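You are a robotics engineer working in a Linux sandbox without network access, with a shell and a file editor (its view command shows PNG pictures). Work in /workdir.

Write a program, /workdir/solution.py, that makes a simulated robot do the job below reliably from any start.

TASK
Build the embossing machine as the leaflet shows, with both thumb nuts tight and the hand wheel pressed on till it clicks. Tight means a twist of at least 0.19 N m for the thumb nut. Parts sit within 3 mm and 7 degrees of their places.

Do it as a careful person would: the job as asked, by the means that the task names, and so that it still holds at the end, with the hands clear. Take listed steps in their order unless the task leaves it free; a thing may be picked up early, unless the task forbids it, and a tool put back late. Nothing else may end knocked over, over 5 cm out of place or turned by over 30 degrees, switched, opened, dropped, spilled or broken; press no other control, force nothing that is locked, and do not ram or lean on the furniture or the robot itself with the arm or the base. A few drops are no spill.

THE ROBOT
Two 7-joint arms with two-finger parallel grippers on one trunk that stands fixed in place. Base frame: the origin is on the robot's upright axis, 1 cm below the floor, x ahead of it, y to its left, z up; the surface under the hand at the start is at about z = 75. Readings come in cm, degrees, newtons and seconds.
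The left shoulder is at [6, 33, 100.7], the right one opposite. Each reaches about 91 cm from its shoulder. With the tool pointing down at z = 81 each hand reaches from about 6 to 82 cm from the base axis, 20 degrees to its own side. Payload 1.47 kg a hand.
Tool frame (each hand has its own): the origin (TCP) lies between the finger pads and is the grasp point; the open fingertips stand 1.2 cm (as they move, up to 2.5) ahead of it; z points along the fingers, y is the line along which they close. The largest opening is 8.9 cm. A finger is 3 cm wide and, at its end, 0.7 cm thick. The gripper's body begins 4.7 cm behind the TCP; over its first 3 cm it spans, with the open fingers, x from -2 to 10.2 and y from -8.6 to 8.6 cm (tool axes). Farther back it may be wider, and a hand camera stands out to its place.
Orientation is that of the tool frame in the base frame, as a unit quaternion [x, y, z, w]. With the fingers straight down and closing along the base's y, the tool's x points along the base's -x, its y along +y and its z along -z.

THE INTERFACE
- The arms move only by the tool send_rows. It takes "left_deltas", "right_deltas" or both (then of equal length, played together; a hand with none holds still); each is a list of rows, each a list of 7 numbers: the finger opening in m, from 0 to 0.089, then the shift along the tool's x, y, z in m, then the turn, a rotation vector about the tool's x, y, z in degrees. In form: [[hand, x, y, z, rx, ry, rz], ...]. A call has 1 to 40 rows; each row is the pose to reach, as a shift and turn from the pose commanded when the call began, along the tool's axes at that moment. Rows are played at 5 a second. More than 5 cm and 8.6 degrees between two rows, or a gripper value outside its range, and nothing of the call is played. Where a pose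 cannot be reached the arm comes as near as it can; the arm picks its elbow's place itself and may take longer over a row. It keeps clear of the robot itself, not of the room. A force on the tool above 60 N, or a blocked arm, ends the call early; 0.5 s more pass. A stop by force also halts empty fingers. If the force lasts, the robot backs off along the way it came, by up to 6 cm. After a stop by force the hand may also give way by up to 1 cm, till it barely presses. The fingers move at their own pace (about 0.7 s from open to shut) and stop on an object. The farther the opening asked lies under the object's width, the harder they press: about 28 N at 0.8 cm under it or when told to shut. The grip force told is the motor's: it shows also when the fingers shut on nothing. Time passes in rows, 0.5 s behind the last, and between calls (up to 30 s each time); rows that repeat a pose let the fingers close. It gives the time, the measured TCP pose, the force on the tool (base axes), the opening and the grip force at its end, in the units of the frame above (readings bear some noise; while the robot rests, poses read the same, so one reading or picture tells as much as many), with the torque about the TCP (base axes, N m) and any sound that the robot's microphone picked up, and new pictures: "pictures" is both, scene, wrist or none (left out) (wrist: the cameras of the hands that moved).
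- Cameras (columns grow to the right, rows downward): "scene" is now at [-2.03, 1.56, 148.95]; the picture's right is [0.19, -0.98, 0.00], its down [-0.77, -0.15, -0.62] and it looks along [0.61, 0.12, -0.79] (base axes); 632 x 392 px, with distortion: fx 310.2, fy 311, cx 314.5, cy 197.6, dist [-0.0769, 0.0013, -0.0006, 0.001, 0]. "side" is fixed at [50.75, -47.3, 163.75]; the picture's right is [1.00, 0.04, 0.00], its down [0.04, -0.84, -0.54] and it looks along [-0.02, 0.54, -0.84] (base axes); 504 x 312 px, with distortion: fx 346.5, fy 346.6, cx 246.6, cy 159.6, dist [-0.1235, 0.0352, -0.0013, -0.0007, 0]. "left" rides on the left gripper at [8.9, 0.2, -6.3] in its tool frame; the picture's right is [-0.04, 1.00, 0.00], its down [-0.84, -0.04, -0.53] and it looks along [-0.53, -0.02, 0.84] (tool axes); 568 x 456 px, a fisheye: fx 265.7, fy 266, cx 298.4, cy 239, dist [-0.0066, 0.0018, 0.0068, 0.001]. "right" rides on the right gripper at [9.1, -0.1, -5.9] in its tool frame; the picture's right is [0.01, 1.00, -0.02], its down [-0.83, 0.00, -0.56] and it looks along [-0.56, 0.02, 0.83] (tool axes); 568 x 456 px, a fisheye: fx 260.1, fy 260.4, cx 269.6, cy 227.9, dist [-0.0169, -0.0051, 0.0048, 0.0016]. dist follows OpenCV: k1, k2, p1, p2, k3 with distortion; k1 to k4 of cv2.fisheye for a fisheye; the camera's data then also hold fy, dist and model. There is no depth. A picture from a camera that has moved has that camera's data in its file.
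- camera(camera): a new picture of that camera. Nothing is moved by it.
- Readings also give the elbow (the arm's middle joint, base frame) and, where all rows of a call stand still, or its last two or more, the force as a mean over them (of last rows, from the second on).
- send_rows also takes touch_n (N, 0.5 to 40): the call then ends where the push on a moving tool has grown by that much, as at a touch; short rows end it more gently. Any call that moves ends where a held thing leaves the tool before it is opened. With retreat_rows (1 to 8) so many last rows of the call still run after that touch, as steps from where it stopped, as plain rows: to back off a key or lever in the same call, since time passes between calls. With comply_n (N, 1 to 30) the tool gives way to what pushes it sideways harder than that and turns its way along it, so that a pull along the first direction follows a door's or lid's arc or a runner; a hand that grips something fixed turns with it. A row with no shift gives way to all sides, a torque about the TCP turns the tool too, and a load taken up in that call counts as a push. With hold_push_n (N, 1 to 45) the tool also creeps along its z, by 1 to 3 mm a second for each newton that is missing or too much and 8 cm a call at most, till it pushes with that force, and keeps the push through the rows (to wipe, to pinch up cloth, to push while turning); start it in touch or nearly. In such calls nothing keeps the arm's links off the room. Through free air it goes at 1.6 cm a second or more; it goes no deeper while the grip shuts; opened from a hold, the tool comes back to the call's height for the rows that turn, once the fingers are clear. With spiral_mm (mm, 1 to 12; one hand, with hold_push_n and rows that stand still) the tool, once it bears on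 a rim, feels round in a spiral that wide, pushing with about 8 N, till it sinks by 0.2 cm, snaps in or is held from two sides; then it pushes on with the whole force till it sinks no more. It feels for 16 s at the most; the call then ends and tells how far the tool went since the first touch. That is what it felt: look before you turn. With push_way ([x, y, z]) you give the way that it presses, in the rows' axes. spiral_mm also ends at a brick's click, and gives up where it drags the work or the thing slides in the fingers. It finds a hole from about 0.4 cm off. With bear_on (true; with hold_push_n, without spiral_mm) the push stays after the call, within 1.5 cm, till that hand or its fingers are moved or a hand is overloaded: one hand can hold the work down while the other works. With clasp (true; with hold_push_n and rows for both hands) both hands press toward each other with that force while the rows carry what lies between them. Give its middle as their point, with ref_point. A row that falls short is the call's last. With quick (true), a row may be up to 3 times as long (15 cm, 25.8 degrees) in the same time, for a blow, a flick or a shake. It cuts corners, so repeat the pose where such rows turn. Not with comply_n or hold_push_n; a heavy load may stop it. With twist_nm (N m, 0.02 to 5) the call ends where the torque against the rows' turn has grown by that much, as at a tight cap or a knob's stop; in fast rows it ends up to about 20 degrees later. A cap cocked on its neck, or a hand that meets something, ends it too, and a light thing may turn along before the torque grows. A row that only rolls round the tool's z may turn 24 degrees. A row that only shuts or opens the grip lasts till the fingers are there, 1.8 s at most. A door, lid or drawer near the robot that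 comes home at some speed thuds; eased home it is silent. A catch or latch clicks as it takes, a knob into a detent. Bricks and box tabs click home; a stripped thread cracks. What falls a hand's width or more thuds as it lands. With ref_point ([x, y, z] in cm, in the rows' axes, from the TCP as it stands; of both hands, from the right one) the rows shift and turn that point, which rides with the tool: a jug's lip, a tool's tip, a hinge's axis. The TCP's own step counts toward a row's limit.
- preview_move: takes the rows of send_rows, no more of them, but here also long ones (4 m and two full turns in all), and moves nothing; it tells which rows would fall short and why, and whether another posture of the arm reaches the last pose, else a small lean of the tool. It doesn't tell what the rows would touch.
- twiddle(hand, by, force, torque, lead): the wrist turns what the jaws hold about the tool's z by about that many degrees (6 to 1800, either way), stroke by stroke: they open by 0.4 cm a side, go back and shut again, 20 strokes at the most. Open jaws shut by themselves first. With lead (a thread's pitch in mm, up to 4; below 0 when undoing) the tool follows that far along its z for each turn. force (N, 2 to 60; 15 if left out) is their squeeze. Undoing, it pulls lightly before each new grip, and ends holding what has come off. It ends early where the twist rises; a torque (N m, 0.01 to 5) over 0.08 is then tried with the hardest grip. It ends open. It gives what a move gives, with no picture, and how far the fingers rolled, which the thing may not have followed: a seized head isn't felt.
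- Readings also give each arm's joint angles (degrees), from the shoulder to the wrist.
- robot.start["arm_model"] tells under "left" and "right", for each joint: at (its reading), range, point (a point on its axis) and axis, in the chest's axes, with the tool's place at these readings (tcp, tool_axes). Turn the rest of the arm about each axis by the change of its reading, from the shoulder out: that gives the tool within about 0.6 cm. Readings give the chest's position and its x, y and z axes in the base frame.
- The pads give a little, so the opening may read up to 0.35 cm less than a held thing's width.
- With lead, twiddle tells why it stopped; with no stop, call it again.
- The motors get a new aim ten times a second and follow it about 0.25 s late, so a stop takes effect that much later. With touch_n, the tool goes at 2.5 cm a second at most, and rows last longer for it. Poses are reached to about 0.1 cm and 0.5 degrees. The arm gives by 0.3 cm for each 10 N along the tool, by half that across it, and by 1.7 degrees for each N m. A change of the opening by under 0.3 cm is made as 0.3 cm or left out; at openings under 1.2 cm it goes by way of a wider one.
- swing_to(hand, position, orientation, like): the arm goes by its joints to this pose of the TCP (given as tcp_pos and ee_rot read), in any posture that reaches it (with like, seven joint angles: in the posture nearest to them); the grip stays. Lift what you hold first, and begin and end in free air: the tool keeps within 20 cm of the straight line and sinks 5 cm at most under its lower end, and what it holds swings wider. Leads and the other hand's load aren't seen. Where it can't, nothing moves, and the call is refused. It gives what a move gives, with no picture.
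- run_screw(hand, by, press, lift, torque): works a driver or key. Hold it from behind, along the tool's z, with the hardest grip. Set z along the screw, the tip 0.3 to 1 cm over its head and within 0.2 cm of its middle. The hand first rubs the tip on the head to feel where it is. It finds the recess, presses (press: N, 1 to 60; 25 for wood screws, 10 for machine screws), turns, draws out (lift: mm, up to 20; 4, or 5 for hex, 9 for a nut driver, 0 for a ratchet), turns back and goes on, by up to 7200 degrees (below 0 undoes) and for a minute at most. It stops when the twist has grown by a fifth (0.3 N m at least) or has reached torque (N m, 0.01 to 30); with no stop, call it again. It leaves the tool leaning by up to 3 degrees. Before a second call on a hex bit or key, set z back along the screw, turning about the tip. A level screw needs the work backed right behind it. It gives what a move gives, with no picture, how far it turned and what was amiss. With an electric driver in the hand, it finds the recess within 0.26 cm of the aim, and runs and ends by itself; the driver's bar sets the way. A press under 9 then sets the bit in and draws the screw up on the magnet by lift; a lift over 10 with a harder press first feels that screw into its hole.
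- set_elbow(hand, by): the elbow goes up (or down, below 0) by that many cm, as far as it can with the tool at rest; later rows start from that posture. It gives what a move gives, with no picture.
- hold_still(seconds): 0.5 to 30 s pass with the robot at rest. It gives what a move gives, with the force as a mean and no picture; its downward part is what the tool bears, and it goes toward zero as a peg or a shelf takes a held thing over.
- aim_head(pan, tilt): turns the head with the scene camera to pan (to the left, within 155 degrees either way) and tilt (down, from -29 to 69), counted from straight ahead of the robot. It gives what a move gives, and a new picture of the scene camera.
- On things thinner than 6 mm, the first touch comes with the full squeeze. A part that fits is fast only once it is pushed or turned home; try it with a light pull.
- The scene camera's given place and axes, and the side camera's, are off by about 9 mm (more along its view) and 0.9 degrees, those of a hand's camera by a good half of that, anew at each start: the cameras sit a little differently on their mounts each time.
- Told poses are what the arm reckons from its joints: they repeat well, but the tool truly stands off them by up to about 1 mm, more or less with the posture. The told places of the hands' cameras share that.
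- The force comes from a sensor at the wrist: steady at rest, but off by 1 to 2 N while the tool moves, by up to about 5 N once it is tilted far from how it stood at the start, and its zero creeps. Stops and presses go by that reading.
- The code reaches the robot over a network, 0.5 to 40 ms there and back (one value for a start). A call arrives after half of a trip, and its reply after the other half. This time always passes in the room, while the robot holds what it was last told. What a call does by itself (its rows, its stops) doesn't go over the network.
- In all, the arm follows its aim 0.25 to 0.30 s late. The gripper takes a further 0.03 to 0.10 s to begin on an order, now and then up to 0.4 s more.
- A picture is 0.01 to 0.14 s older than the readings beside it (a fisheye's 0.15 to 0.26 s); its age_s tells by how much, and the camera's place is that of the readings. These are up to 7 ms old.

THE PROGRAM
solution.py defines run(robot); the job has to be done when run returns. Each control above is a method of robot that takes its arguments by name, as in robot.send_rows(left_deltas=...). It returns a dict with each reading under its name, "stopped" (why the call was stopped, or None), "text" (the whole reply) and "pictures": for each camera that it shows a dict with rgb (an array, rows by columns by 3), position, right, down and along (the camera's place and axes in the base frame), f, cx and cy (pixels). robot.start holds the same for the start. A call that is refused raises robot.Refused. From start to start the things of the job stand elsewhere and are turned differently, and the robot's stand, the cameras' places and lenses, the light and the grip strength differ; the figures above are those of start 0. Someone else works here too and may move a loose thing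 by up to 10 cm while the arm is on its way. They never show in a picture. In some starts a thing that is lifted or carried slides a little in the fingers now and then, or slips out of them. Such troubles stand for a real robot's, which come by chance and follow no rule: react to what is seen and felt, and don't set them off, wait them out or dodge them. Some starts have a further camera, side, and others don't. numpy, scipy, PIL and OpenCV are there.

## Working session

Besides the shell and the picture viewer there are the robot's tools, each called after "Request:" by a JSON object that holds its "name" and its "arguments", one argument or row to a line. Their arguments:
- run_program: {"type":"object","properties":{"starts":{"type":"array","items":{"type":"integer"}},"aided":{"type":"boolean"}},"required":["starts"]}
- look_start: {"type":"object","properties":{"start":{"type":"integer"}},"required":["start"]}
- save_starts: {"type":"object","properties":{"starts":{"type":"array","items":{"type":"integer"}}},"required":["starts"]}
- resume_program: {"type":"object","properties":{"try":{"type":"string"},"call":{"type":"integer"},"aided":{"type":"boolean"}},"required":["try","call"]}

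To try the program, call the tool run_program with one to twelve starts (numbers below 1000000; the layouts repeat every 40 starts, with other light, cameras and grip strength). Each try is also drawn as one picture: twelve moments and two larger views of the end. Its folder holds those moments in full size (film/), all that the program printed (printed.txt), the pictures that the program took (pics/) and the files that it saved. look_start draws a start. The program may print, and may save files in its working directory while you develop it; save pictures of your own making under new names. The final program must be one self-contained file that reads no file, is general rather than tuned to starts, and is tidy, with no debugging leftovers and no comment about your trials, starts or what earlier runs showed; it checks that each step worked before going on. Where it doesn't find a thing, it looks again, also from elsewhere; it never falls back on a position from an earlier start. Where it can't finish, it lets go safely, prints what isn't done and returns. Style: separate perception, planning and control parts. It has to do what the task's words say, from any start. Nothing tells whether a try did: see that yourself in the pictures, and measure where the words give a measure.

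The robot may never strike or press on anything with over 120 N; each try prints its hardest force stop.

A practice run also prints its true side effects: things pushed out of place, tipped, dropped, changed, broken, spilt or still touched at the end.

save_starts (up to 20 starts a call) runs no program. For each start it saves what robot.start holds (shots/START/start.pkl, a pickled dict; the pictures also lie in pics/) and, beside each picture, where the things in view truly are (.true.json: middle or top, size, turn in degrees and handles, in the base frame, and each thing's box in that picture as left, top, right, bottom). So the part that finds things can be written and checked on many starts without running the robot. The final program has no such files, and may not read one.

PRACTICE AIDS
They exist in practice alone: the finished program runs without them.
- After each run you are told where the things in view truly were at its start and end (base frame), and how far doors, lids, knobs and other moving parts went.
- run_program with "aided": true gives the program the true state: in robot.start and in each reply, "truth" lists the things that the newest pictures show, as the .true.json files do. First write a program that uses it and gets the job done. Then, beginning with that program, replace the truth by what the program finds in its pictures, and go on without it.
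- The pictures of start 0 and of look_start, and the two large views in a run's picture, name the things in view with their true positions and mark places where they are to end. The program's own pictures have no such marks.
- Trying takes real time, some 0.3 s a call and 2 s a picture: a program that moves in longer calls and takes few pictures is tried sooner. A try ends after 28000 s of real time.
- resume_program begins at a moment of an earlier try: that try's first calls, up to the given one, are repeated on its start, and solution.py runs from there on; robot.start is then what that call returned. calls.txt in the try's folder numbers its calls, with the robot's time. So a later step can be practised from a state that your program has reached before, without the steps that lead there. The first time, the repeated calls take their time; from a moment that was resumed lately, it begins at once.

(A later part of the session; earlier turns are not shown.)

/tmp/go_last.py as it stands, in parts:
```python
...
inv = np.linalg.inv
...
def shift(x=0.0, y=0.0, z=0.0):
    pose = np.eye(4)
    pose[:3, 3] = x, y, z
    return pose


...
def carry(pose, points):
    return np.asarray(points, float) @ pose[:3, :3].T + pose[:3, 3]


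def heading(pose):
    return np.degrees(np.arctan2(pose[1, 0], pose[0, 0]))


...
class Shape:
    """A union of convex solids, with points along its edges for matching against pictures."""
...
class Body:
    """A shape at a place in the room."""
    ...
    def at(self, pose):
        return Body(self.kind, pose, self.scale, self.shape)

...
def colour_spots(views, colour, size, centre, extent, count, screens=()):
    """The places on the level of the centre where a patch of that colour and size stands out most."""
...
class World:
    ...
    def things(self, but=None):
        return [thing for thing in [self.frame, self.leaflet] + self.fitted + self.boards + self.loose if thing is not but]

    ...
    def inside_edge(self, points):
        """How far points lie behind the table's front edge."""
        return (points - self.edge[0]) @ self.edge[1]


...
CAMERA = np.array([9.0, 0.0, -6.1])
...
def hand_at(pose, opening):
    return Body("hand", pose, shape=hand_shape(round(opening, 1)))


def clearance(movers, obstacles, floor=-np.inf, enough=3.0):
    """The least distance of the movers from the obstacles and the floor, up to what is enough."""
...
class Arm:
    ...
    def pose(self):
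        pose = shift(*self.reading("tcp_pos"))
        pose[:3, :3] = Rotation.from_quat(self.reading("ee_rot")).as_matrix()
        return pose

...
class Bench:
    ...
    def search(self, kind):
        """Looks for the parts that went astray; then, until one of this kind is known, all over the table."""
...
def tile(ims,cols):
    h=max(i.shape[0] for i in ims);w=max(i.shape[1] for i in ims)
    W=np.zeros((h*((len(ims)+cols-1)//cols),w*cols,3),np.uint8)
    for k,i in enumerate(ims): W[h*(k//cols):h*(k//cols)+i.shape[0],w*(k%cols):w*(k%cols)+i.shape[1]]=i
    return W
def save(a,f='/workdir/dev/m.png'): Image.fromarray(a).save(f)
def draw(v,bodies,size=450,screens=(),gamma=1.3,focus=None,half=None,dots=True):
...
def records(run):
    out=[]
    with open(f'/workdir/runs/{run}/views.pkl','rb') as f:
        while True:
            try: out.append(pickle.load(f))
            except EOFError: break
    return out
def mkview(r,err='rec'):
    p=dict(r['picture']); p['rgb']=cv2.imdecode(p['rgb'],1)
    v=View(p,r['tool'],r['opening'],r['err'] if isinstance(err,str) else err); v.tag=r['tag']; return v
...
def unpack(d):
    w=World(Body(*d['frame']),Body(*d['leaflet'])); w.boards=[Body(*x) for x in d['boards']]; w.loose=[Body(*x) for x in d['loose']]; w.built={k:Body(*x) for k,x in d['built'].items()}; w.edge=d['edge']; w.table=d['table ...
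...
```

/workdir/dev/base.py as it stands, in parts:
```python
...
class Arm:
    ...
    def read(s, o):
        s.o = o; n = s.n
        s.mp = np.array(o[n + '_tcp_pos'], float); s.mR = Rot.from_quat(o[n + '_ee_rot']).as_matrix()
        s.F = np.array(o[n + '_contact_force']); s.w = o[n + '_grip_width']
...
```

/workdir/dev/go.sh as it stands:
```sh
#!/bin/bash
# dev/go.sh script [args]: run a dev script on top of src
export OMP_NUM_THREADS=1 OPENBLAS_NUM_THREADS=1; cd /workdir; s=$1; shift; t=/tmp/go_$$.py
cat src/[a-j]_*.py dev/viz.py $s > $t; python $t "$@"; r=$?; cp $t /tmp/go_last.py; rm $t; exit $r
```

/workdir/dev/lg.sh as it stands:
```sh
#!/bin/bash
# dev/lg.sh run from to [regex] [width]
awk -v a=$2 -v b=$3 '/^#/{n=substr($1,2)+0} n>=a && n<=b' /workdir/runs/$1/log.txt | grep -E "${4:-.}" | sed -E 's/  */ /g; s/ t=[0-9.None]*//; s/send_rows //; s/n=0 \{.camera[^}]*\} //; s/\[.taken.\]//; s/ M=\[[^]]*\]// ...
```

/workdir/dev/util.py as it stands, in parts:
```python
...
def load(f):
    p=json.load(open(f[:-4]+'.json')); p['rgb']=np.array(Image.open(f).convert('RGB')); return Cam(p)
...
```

```bash
cd /workdir && for s in 4 13; do grep -E ">> (load|TROUBLE)" runs/026_start$s/log.txt | grep -B2 "shifted too far" | sed -E 's/  */ /g; s/true-est/e/'; done; echo; grep -E ">> (found block|sight block|TROUBLE)" runs/026_start23/log.txt | sed -E 's/  */ /g; s/true-est/e/' | cut -c1-110 | grep -B3 "met some"; n=$(grep -B3 -m1 "TROUBLE the fingers met" runs/026_start23/log.txt | grep -o '^#[0-9]*' | tail -1 | tr -d '#'); dev/lg.sh 026_start23 $((n-4)) $n "^#" 150 | sed 's/ q=[^]]*]//'; cat > /tmp/a.py <<'E'
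R=records('026_start22'); L=open('runs/026_start22/log.txt').read(); import re
i=int(re.search(r'#353 .*?view (\d+)',L,re.S)[1]); V=[mkview(r) for r in R[i:i+3]]; w=unpack(R[i+2]['state']); p=np.array([45.4,-24.5,74.3]); print(i,w.edge,w.inside_edge(p))
print(colour_spots(V,'brass',1.7,np.array([53.9,-13.2,w.table+1.7]),15,8,w.things()))
ims=[draw(v,[w.frame],420,focus=p,half=110,dots=False) for v in V]
R=records('026_start23'); L=open('runs/026_start23/log.txt').read(); i=int(re.findall(r'view (\d+)',L[:L.index('fingers met')])[-1]); w=unpack(R[i+1]['state']); b=[p for p in w.loose if p.kind=='block']
ims+=[draw(mkview(r),b+w.boards,420,focus=b[0].middle,half=70) for r in R[i-2:i+1]]
save(tile(ims,3))
E
dev/go.sh /tmp/a.py
```

```text
>> load 0.67 [ 0. 0. -0. 0. 0. 0.] e [-0.07 0.01 -0.02] yaw -0.4 tilt 0
>> load 0.78 [-0.1 -0.01 -0.12 0. 4.27 -0.01] e [-0.05 -0. 0.06] yaw -0.4 tilt 0
>> TROUBLE the part has shifted too far in the fingers
>> load 0.65 [ 0. 0. -0. 0. 0. 0.] e [ 0.08 -0.03 0.03] yaw 0.6 tilt 0
>> load 0.72 [-0.07 0. -0.08 0. 3.74 -0. ] e [ 0.05 -0.01 0.08] yaw 0.6 tilt 0
>> TROUBLE the part has shifted too far in the fingers

>> sight block 0.47 0.74 [ 0.26 0.02 -0.01 2.68 1.76 0.02] e [ 0.06 -0.07 -0.04] yaw -0.2 tilt 90
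>> sight block 0.69 0.74 [-0.12 -0.11 0. 0. -0. -1.29] e [-0.04 -0.12 -0.06] yaw 1.4 tilt 180
>> sight block 0.55 0.39 [-0.01 0.06 -0. -0. 0. 1.93] e [-0.06 -0.06 -0.06] yaw -0.5 tilt 180
>> TROUBLE the fingers met something on their way to the block
>> sight block 0.59 0.6 [ 0.03 0.01 0. 0. -0. 0.07] e [-0.04 -0.05 -0.06] yaw -0.6 tilt 180
>> sight block 0.61 0.7 [ 0.02 0.03 -0. -0. 0. -0.79] e [-0.02 -0.02 -0.06] yaw 0.2 tilt 180
>> TROUBLE the fingers met something on their way to the block
#270 right n=40 p=[58.79, 7.37, 87.41] F=[0.7, -0.1, -0.4] w=3.39/0.1 
#271 right n=5 p=[58.09, 6.71, 81.59] F=[0.93, -0.07, -0.66] w=3.39/0.1 
#272 camera right view 77 
#273 right n=12 {'touch_n': 4.0} p=[58.03, 6.82, 79.74] F=[0.7, -0.5, 0.3] w=3.39/0.1 ["stopped in row 9 (right hand) 
#274 right n=4 p=[57.99, 6.72, 83.23] F=[0.7, -0.1, -0.3] w=3.39/0.0 
102 (array([45.65 ,  4.422, 73.24 ]), array([1.   , 0.017, 0.   ])) -0.754319758370419
[[ 46.08 -24.08  74.94]
 [ 64.78 -16.6   74.94]
 [ 60.02  -5.04  74.94]
 [ 54.92  -3.34  74.94]
 [ 60.02 -12.86  74.94]
 [ 45.4  -13.54  74.94]
 [ 39.96  -6.74  74.94]
 [ 44.72  -9.8   74.94]]
```

View /workdir/dev/m.png

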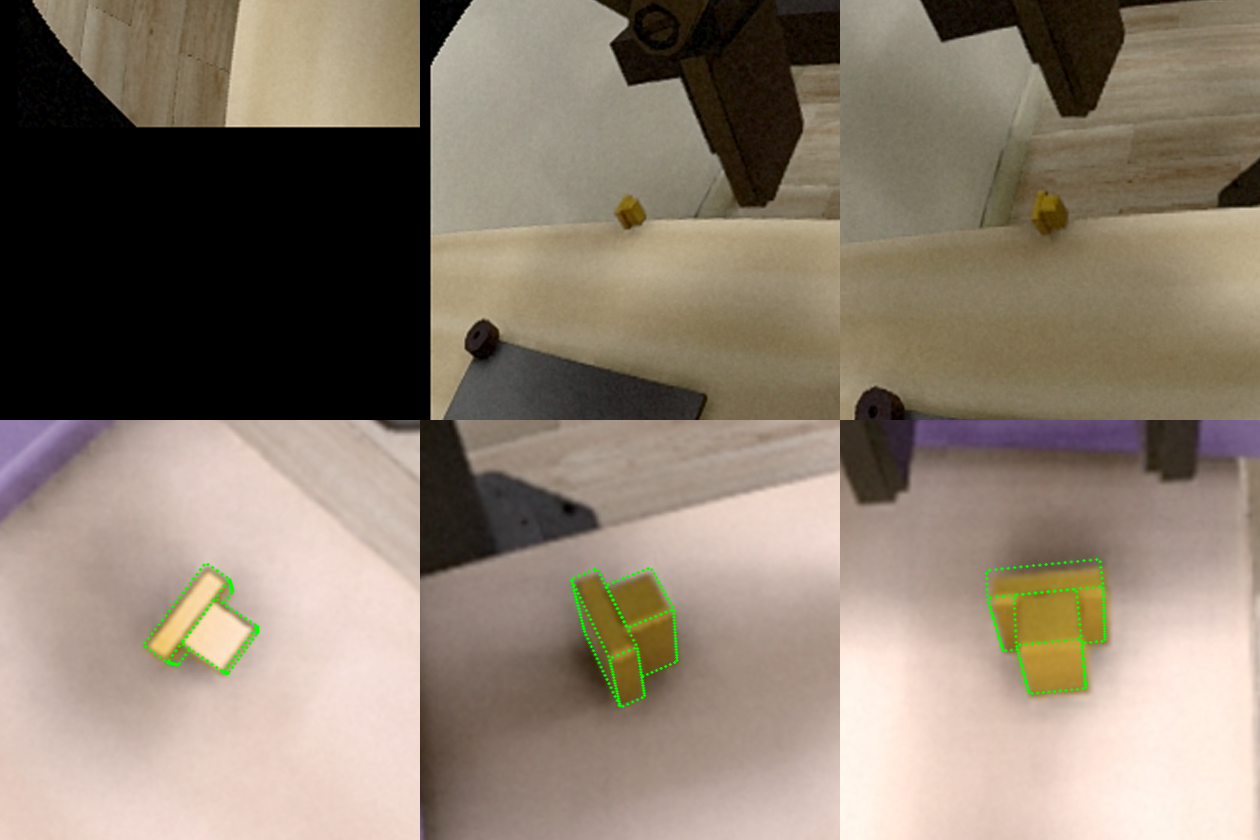

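```bash
cd /workdir && dev/lg.sh 026_start23 275 300 ">> frame|touch$" 150 | sed 's/ q=[^]]*]//'; cat > /tmp/a.py <<'E'
R=records('026_start23'); w=unpack(R[77]['state']); t=R[77]['tool']
for dz in (0,1,1.5,1.9,2.5,3.5):
    h=hand_at(t@shift(z=dz),3.4); print(dz,[(k,o.kind,round(float(c),2)) for k,s in enumerate(h.shape.solids) for o in w.things() if (c:=clearance([Body('x',h.pose,shape=Shape([s],.3))],[o]))<1.0])
print(carry(inv(w.frame.pose),[t[:3,3],carry(t,CAMERA)]),w.scale)
E
dev/go.sh /tmp/a.py; grep -E ">> (stroke|=====|TROUBLE)" runs/026_start23/log.txt | sed -n '/nut at the wheel end hover/,/rear feed/p' | sed -E 's/  */ /g; s/>> stroke //' | cut -c1-100 | head -24;  grep -E ">> (lower|=====|TROUBLE|load)" runs/026_start3/log.txt | sed -n '/front feed platform call/,$p' | sed -E 's/  */ /g; s/>> //; s/true-est/e/' | cut -c1-100 | awk '/^lower/{printf "%s;", substr($0,7); next}{print}' | cut -c1-900
```

```text
>> frame 0.75 [ 0.02 -0.05 -0.03 0. 0. 0.04] e [-0.08 0.01 0.04] yaw -0.0 tilt 0
>> frame 0.76 [-0.01 0.06 0.02 0. 0. -0.06] e [-0.07 -0.05 0.02] yaw 0.0 tilt 0
0 []
1 []
1.5 [(4, 'block', 0.73), (8, 'block', 0.77)]
1.9 [(4, 'block', 0.7), (8, 'block', 0.77)]
2.5 [(4, 'block', 0.7), (8, 'block', 0.77)]
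3.5 [(4, 'block', 0.7), (8, 'block', 0.77)]
[[-10.526  -4.339   6.679]
 [-19.114  -5.519  13.242]] 1.0814157354292508
>> ===== thumb nut at the wheel end hover call 497 cpu 104
0 67 135 [-0.09 0.1 0.02] [ -1.3 -26.1] 2.73 [ 1.9 -0.3 2.8] False
0 45 135 [ 0.01 -0.01 0.03] [ 0.1 -25.8] 2.73 [-0.2 -0.9 2.4] False
0 45 135 [-0.09 0.11 0.02] [ 1.2 -25.3] 2.69 [ 5.4 -0.2 2. ] False
0 45 135 [-0.09 0.11 0.01] [ 2.2 -24.9] 2.73 [2.2 0. 3.5] False
0 45 135 [-0.08 0.1 0.06] [ 3. -24.6] 2.69 [ 1.8 -0.6 2.7] False
0 45 135 [-0.04 0.03 0.01] [ 3.6 -24.5] 2.69 [ 1.8 -1. 3.7] False
0 45 135 [-0.11 0.11 0.03] [ 4.2 -24.3] 2.69 [2.3 0.5 3.2] False
0 45 135 [-0.1 0.09 0.04] [ 4.7 -24.2] 2.73 [ 2.1 -0.3 2.9] False
0 45 135 [-0.11 0.11 0.02] [ 5.1 -23.8] 2.73 [4.9 1.5 1.6] False
0 45 135 [-0.16 0.12 0.02] [ 5.6 -24. ] 2.73 [4. 0.6 2.3] False
0 45 135 [-0.04 0.02 0.03] [ 6. -24.] 2.73 [-0.5 -1.3 2.5] False
0 45 135 [-0.11 0.11 0.01] [ 6.2 -23.5] 2.73 [3.9 0. 2.5] False
0 45 135 [-0.13 0.11 0.02] [ 6.6 -23.8] 2.73 [4.5 1.8 2.2] False
0 46 135 [ 0.01 -0.02 0.02] [ 6.7 -23.6] 2.73 [-0.4 -0.8 2.8] False
0 45 135 [-0.08 0.04 0.04] [ 7. -24.] 2.73 [ 2.3 -0.2 1.9] False
0 45 135 [-0.09 0.09 0.04] [ 7.1 -23.7] 2.69 [ 3.2 -0.1 2. ] False
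0 45 135 [-0.15 0.08 0.03] [ 7.2 -23.6] 2.69 [ 2.4 -0.2 2.3] False
0 45 136 [-0.01 0.01 0.03] [ 7.2 -23. ] 2.73 [-1.3 -2.3 3.2] False
0 45 135 [-0.11 0.12 0.02] [ 7.4 -23.2] 2.73 [3.8 0.2 2.1] False
0 45 136 [-0.07 0.06 0.02] [ 7.5 -23.2] 2.73 [2.7 2.1 1.9] False
0 45 135 [ 0.02 -0.01 0.03] [ 7.5 -23.2] 2.73 [-1.1 -2.7 2.8] False
0 45 135 [-0.07 0.09 0.01] [ 7.6 -23.4] 2.73 [ 2.9 -0.3 1.9] False
0 45 135 [-0.08 0.08 0.05] [ 7.7 -23.8] 2.73 [ 1.8 -0.5 3.2] False
===== front feed platform call 564 cpu 106
load 0.77 [-0.01 0.05 -0.09 -0.72 0.01 0.01] e [-0.04 0.05 0.03] yaw -0.4 tilt 0
load 0.72 [-0.02 0.02 0.01 -0. 0.01 0.01] e [-0.07 0.1 0.03] yaw -0.4 tilt 1
===== front feed platform hover call 583 cpu 109
(0, 0) [-0.03 0.1 0.71];(0, 0.12) [-0.01 0.01 0.65];(0, -0.12) [-0.15 -0.11 0.48];(0.12, 0) [0.08 0.04 0.68];(-0.12, 0) [-0.2 -0.06 0.42];(0, 0.24) [-0.06 0.3 0.71];(0, -0.24) [-0.17 -0.22 0.41];(0.12, 0.12) [0.04 0.12 0.68];(0.12, -0.12) [ 0.06 -0.13 0.64];(-0.12, 0.12) [-0.2 0.15 0.67];(-0.12, -0.12) [-0.19 -0.17 0.39];(0.12, 0.24) [0.08 0.3 0.65];(0.12, -0.24) [ 0.1 -0.25 0.62];(-0.12, 0.24) [-0.24 0.29 0.61];(-0.12, -0.24) [-0.22 -0.18 0.4 ];(0, 0.36) [-0.02 0.44 0.61];(0, -0.36) [-0.04 -0.42 0.51];(0.12, 0.36) [0.05 0.36 0.63];(0.12, -0.36) [-0.02 -0.36 0.54];(-0.12, 0.36) [-0.26 0.49 0.58];(-0.12, -0.36) [-0.16 -0.38 0.41];load 0.7 [0.01 0.04 0.08 0.88 0.02 0. ] e [ 0.01 0.13 -0.01] yaw -0.5 tilt 1
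load 0.73 [-0. -0.04 0.05 -0.61 0.03 0.02] e [-0.01 0.07 0.01] yaw -0.5 tilt 1
===== front feed platform hover call 651 cpu 112
(0, 0) [0.03 0.07 0.66];(0, 0.12) [-0.1 0.15 0.77];(0, -0.12) [-0.09 -0.12 0.48];(0.12, 0) [ 0.11 -0.06 0.66];(-0.12, 0) [-0.11 -0.09 0.5 ];(0, 0.24) [-0.08 0.23 0.69];(0, -0.24) [-0.06 -0.26 0.53];(0.12, 0.12) [0.04 0.17 0.73];(0.12, -0.12) [ 0.16 -0.15 0.64];(-0.12, 0.12) [-0.19 0.11 0.7 ];(-0.12, -0.12) [-0.08 -0.12 0.53];(0.12, 0.24) [0.13 0.31 0.68];(0.12, -0.24) [ 0.05 -0.24 0.61];(-0.12, 0.24) [-0.19 0.23 0.65];(-0.12, -0.24) [-0.11 -0.23 0.48];(0, 0.36) [-0.03 0.4 0.71];(0, -0.36) [-0.1 -0.34 0.53];(0.12, 0.36) [0.16 0.45 0.69];(0.12, -0.36) [ 0.07 -0.42 0.61];(-0.12, 0.36) [-0.16 0.41 0.65];(-0.12, -0.36) [-0.12 -0.33 0.48];TROUBLE the front feed platform does not go in
===== front feed platform call 714 cpu 112
load 0.61 [ 0. 0.01 0. 0.01 0.02 -0. ] e [0.01 0.01 0.03] yaw 0.2 tilt 2
load 0.71 [ 0. 0.11 -0.02 -0.78 -0.04 -0.02] e [0.03 0.09 0. ] yaw 0.3 tilt 1
load 0.76 [ 0.01 -0.01 0.02 0.03 -0.02 -0.01] e [-0.07 0.11 0.01] yaw -0.1 tilt 1
===== front feed platform hover call 745 cpu 117
(0, 0) [-0.07 0.08 0.22];===== hand wheel call 750 cpu 117
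load 0.65 [ 0.1 0. -0.02 -0. -0. 0. ] e [ 0.03 -0.03 -0.05] yaw 39.6 tilt 90
load 0.77 [-0. -0. 0.03 -0. -0.02 -0.01] e [ 0.02 0.02 -0.02] yaw 41.6 tilt 90
load 0.74 [-0. -0. 0.01 -0. 0. -0.01] e [ 0. 0.05 -0.01] yaw -39.4 tilt 90
===== hand wheel hover call 781 cpu 121
===== built call 799 cpu 122
```

```bash
cd /workdir && grep -E "^#(273|585|597|603|747) " runs/026_start{3,23}/log.txt | grep -E "start23.*#273|start3/.*#(585|597|603|747)" | sed -E 's/.*log.txt://; s/: the force.*//' | cut -c1-210; grep -E "^#27[1-3] " runs/026_start23/log.txt | cut -c1-20; grep -E ">> (stroke|=====|TROUBLE)" runs/026_start23/log.txt | sed -n '/nut at the gear end hover/,/wheel end/p' | sed -E 's/  */ /g; s/>> stroke //' | cut -c1-100 | grep -n -B1 -A2 True; cat > /tmp/a.py <<'E'
import re
R=records('026_start3'); L=open('runs/026_start3/log.txt').read(); ims=[]
for c in (583,745):
    st=pickle.load(open(f'runs/026_start3/state_{c}.pkl','rb')); w=unpack(st); side,place=st['extra']; l=Body(*st['arms'][side]['load']); t=w.frame.pose@place@inv(l.pose)
    h=hand_at(t,st['arms'][side]['load_width']); print(side,w.scale,(inv(w.frame.pose)@t)[:3].round(2).tolist(),heading(w.frame.pose),[(k,o.kind,round(float(c),2)) for k,s in enumerate(h.shape.solids) for o in w.things() if (c:=clearance([Body('x',h.pose,shape=Shape([s],.3))],[o]))<1.0])
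    i=int(re.search(rf'#{c-1} .*?view (\d+)',L)[1]); v=mkview(R[i]); ims.append(draw(v,[l.at(v.tool@l.pose),w.frame],560,focus=carry(v.tool,l.middle),half=170))
save(tile(ims,2))
E
dev/go.sh /tmp/a.py
```

```text
#585 t=1315.3 send_rows right n=19 {'touch_n': 6.0} p=[58.78, 3.01, 81.09] F=[-0.3, -0.1, 1.2] M=[0.0, 0.01, -0.02] w=8.64/24.5 q=[35, 41, 2, 86, -13, 51, -100] ["stopped in row 15 (right hand)
#597 t=1332.5 send_rows right n=10 {'touch_n': 6.0} p=[58.75, 3.2, 80.8] F=[0.1, 0.2, 0.7] M=[0.11, -0.01, -0.08] w=8.64/24.4 q=[35, 41, 3, 86, -13, 51, -99] ["stopped in row 8 (right hand)
#603 t=1341.7 send_rows right n=10 {'touch_n': 6.0} p=[58.6, 3.25, 80.79] F=[1.7, 1.1, 1.1] M=[0.13, -0.03, -0.04] w=8.64/24.2 q=[34, 41, 3, 87, -14, 50, -99] ["stopped in row 8 (right hand)
#747 t=1606.3 send_rows right n=19 {'touch_n': 6.0} p=[58.67, 3.16, 80.5] F=[1.2, -0.4, 1.9] M=[0.04, -0.03, 0.01] w=8.64/24.8 q=[36, 41, 2, 86, -14, 51, -97] ["stopped in row 19 (right hand)
#273 t=775.4 send_rows right n=12 {'touch_n': 4.0} p=[58.03, 6.82, 79.74] F=[0.7, -0.5, 0.3] M=[0.04, 0.11, 0.04] w=3.39/0.1 q=[30, 46, 10, 79, -6, 53, -50] ["stopped in row 9 (right hand)
#271 t=772.7 send_ro
#272 t=None camera r
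#273 t=775.4 send_ro
12-0 45 90 [0.01 0.03 0.09] [-11.8 105.4] 2.73 [-0.3 0.7 3.6] False
13:0 45 159 [-0.04 0. 0.05] [7.4 1.1] 2.69 [0.6 1. 0.4] True
14:1 69 82 [0.01 0.14 0.09] [ 20.5 -70.3] 2.73 [ 0.8 0.2 -0.8] True
15-1 81 121 [0.06 0.17 0.46] [ 13.5 -33.1] 2.85 [ 0.9 -0.2 7. ] False
16:0 76 88 [-0.07 -0.02 0.04] [ 19.2 -63.8] 2.73 [ 2.1 0.8 -0.5] True
17:1 81 85 [0. 0.08 0.05] [ 18.5 -60.7] 2.73 [ 1. 0.1 -0.6] True
18:1 84 88 [0.04 0.15 0.03] [ 18.1 -57.4] 2.73 [1.1 0.3 0.1] True
19->> ===== thumb nut at the wheel end call 480 cpu 102
right 1.0788432138299473 [[-0.0, -1.0, -0.0, -0.03], [-0.99, 0.0, 0.16, -5.78], [-0.16, 0.0, -0.99, 5.79]] -125.316972318059 []
right 1.0788432138299473 [[0.0, -1.0, 0.0, 0.01], [-0.99, -0.0, 0.16, -5.74], [-0.16, -0.0, -0.99, 5.71]] -127.2165286593309 []
```

View /workdir/dev/m.png

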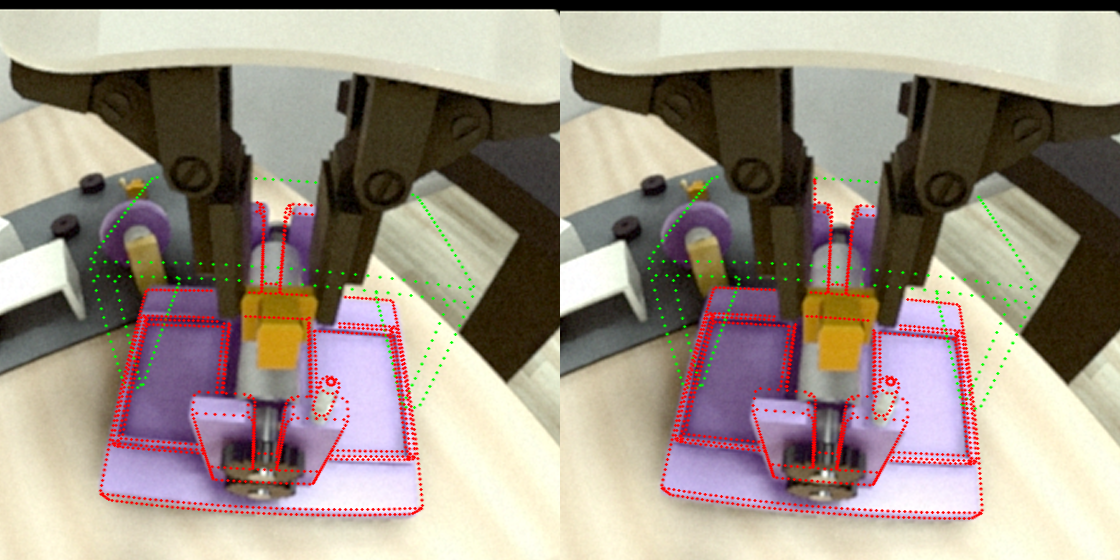

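```bash
cd /workdir && dev/lg.sh 026_start3 564 750 ">> (frame|sight|sits)" 130; dev/lg.sh 026_start3 584 592 "^#" 130 | sed 's/ q=.*//'; echo; for r in runs/02[56]*; do grep -E ">> (lower|=====)" $r/log.txt | sed -n '/rear feed platform call/,$p' | grep lower | sed -E 's/.*lower //; s/  */ /g; s/\[.* ([-0-9.]+) ?\]/\1/' | head -4 | tr '\n' ' '; echo -n "| "; done
```

```text
>> frame 0.44 [-0.01 -0.01 0. 0. 0. 0.43] e [-0.02 0.03 -0.06] yaw 0.5 tilt 1
>> sits 0.82 [-0.04 0.14 0.22] [-0.25 0.86 -0.17] e [-0.02 0.13 0.19] yaw -0.5 tilt 1
>> sight platform 0.79 0.82 [-0.13 0.07 0. 0. 0. 0.45] e [-0.04 0.03 -0.03] yaw 0.2 tilt 0
>> sight platform 0.7 0.6 [-0.02 -0.01 0. 0. 0. 0.09] e [-0.04 0.01 -0.03] yaw 0.1 tilt 0
>> frame 0.57 [ 0.08 -0.07 -0. 0. 0. 0.75] e [-0.1 0.1 -0.06] yaw -0.3 tilt 1
>> frame 0.55 [-0.05 0.1 -0. 0. 0. 1.42] e [-0.04 0. -0.05] yaw -1.7 tilt 1
>> frame 0.56 [-0.13 0. -0. 0. 0. -0.42] e [ 0.03 0.08 -0.05] yaw -1.3 tilt 1
>> frame 0.55 [-0.01 0.06 -0. 0. 0. 0.61] e [ 0.03 0.02 -0.05] yaw -1.9 tilt 1
>> frame 0.7 [ 0.12 -0.01 -0.01 0. 0. -2.19] e [-0.08 0.04 -0.04] yaw 0.3 tilt 1
>> sits 0.0 [-0. 0.14 -0.01] [-0.45 -0.13 -1.46] e [-0.01 11.7 0.21] yaw 0.3 tilt 1
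>> sight platform 0.67 0.8 [ 0.02 -0.12 -0.1 0.08 0.66 -0.71] e [0.08 0.08 0.13] yaw 0.3 tilt 0
>> sight platform 0.51 0.35 [-0.01 0.02 -0. -0. 0. 0.29] e [0.07 0.06 0.13] yaw 0.0 tilt 0
>> frame 0.52 [ 0.13 -0.24 -0. 0. 0. 0.41] e [-0.21 0.28 -0.04] yaw -0.1 tilt 1
>> frame 0.54 [ 0.03 0.06 -0. 0. 0. -0.31] e [-0.24 0.22 -0.03] yaw 0.2 tilt 1
>> frame 0.35 [ 0.01 0.03 -0. 0. 0. 0.22] e [-0.25 0.19 -0.03] yaw -0.0 tilt 1
>> sits 0.9 [-0.12 0.05 0.05] [-1.2 1.01 0.27] e [-0.13 0.11 0.12] yaw 0.2 tilt 1
#584 right n=3 p=[57.62, 3.82, 82.24] F=[-0.09, -0.38, -0.03] w=8.64/24.4
#585 right n=19 {'touch_n': 6.0} p=[58.78, 3.01, 81.09] F=[-0.3, -0.1, 1.2] w=8.64/24.5
#586 right n=3 p=[58.76, 3.0, 81.44] F=[-0.2, -0.5, -0.2] w=8.64/24.6
#587 right n=3 p=[58.76, 3.0, 81.43] F=[-0.19, -0.49, -0.21] w=8.64/24.9
#588 right n=10 {'touch_n': 6.0} p=[58.69, 3.06, 81.03] F=[-1.1, 0.1, 0.8] w=8.64/24.3
#589 right n=3 p=[58.73, 2.99, 81.46] F=[-0.1, -0.4, -0.2] w=8.64/24.7
#590 right n=3 p=[58.62, 3.05, 81.44] F=[-0.11, -0.43, -0.28] w=8.64/24.3
#591 right n=10 {'touch_n': 6.0} p=[58.67, 3.18, 80.86] F=[1.4, 1.5, 0.7] w=8.64/24.5
#592 right n=3 p=[58.57, 3.03, 81.19] F=[-0.3, -0.7, -0.2] w=8.64/24.5

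(0, 0) 0.21 (0, 0) 0.13 | | (0, 0) 0.08 (0, 0) 0.17 | (0, 0) 0.1 (0, 0) 0.11 | (0, 0) 0.63 (0, 0.12) 0.18 (0, 0) 0.53 (0, 0.12) 0.58 | (0, 0) 0.09 (0, 0) 0.65 (0, 0.12) 0.63 (0, -0.12) 0.13 | (0, 0) 0.12 (0, 0) 0.1 | (0, 0) 0.42 (0, 0.12) 0.47 (0, -0.12) 0.96 (0.12, 0) 0.45 | (0, 0) 0.64 (0, 0.12) 0.21 (0, 0) 0.12 | | (0, 0) 0.08 (0, 0) 0.15 | (0, 0) 0.76 (0, 0.12) 0.25 (0, 0) 0.71 (0, 0.12) 0.65 | (0, 0) 0.09 (0, 0) 0.11 | | 
```

```bash
cd /workdir && grep -E ">> (frame|=====)" runs/026_start3/log.txt | sed -E 's/  */ /g; s/true-est/e/' | grep -m1 -B3 "tilt 1" | cut -c1-120; dev/lg.sh 026_start17 380 700 ">> (frame|lower|load|=====)" 100 | sed -n '/rear feed platform call/,/hand wheel/p' | awk '/lower/{printf "%s;", substr($0,10); next}{print}'; cat > /tmp/a.py <<'E'
import re
ims=[]
for run,name in (('026_start3','front feed platform hover'),('026_start17','rear feed platform hover'),('026_start12','front feed platform hover')):
    R=records(run); L=open(f'runs/{run}/log.txt').read(); n=int(re.search(name+r' call (\d+)',L)[1])
    st=pickle.load(open(f'runs/{run}/state_{n}.pkl','rb')); w=unpack(st); side,place=st['extra']; l=Body(*st['arms'][side]['load'])
    i=int(re.search(rf'#{n-1} .*?view (\d+)',L)[1]); v=mkview(R[i]); v.riders.append(l.at(v.tool@l.pose)); ims.append(draw(v,[w.frame],600,w.fitted,focus=carry(v.tool,l.middle),half=190))
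save(tile(ims,3))
E
dev/go.sh /tmp/a.py
```

```text
>> ===== long roller call 59 cpu 54
>> frame 0.88 [0.03 0.04 0.02 0. 0. 0.02] e [ 0.02 0.02 -0.05] yaw 0.3 tilt 0
>> frame 0.06 [0.01 0.01 0. 0. 0. 0.95] e [2.14 7.81 0.17] yaw -38.5 tilt 1
>> ===== rear feed platform call 489 cpu 83
>> load 0.66 [ 0.01 0. 0.08 1.62 0.02 -0.01] e [-0. -0.05 0.04] yaw 0.6 tilt 1
>> frame 0.62 [ 0.03 0.07 0. 0. 0. -0.09] e [0.03 0.05 0.01] yaw -0.5 tilt 0
>> load 0.62 [-0.02 -0. -0. 0.01 0.02 -0.02] e [ 0.02 -0.1 0.08] yaw 0.6 tilt 1
>> frame 0.5 [ 0.05 -0.06 -0.01 0. 0. 0.22] e [-0.03 0.1 0.02] yaw -0.7 tilt 0
>> ===== rear feed platform hover call 504 cpu 86
(0, 0) [-0. 0.1 0.42];(0, 0.12) [-0.07 0.11 0.47];(0, -0.12) [-0.07 -0.21 0.96];(0.12, 0) [0.07 0.1 0.45];(-0.12, 0) [-0.03 0.1 0.45];(0, 0.24) [-0.05 0.13 0.44];(0, -0.24) [-0.08 -0.26 0.95];(0.12, 0.12) [0.05 0.11 0.44];(0.12, -0.12) [0.19 0.04 0.97];(-0.12, 0.12) [-0.08 0.18 0.8 ];(-0.12, -0.12) [-0.15 -0.15 0.96];(0.12, 0.24) [0.04 0.2 0.43];(0.12, -0.24) [0.26 0.03 0.96];(-0.12, 0.24) [-0.07 0.21 0.78];(-0.12, -0.24) [-0.23 -0.16 1.01];(0, 0.36) [-0.04 0.47 0.96];(0, -0.36) [-0.09 -0.29 1. ];(0.12, 0.36) [0.08 0.43 0.94];(0.12, -0.36) [ 0.13 -0.32 0.96];(-0.12, 0.36) [-0.13 0.39 0.94];(-0.12, -0.36) [-0.24 -0.34 0.98];>> load 0.73 [ 0.02 0.03 -0.29 0.74 -0. 0. ] e [-0.06 -0.06 0.08] yaw -0.4 tilt 0
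>> frame 0.61 [ 0.02 0.1 -0. 0. 0. 0.23] e [-0.05 0.01 0.02] yaw -1.0 tilt 0
>> load 0.7 [-0.01 0. -0.02 -0.01 0.02 -0.01] e [-0.04 -0.09 0.02] yaw 0.0 tilt 1
>> frame 0.53 [ 0.04 -0.08 -0.01 0. 0. 0.46] e [-0.09 0.09 0.03] yaw -1.4 tilt 0
>> ===== rear feed platform hover call 572 cpu 87
(0, 0) [0.04 0.09 0.17];>> frame 0.42 [-0.08 0.01 -0.01 0. 0. -0.98] e [-0.01 0.08 0.04] yaw -0.4 tilt 0
>> ===== front feed platform call 577 cpu 87
>> load 0.67 [ 0.01 0.01 -0.29 0.04 -0.04 -0. ] e [0.02 0.09 0.01] yaw 0.5 tilt 1
>> frame 0.62 [-0.06 0.19 0. 0. 0. 0.18] e [ 0.05 -0.12 0.04] yaw -0.6 tilt 0
>> load 0.65 [ 0.02 -0.03 -0.01 0.03 -0.03 -0.01] e [-0.04 0.06 -0. ] yaw 0.5 tilt 0
>> frame 0.6 [ 0. -0.07 -0. 0. 0. 0.29] e [ 0.05 -0.05 0.04] yaw -0.9 tilt 0
>> ===== front feed platform hover call 596 cpu 90
(0, 0) [-0.03 -0.06 0.19];>> frame 0.42 [ 0.02 0.03 -0.01 0. 0. -0.23] e [ 0.03 -0.08 0.04] yaw -0.7 tilt 0
>> ===== hand wheel call 601 cpu 91
```

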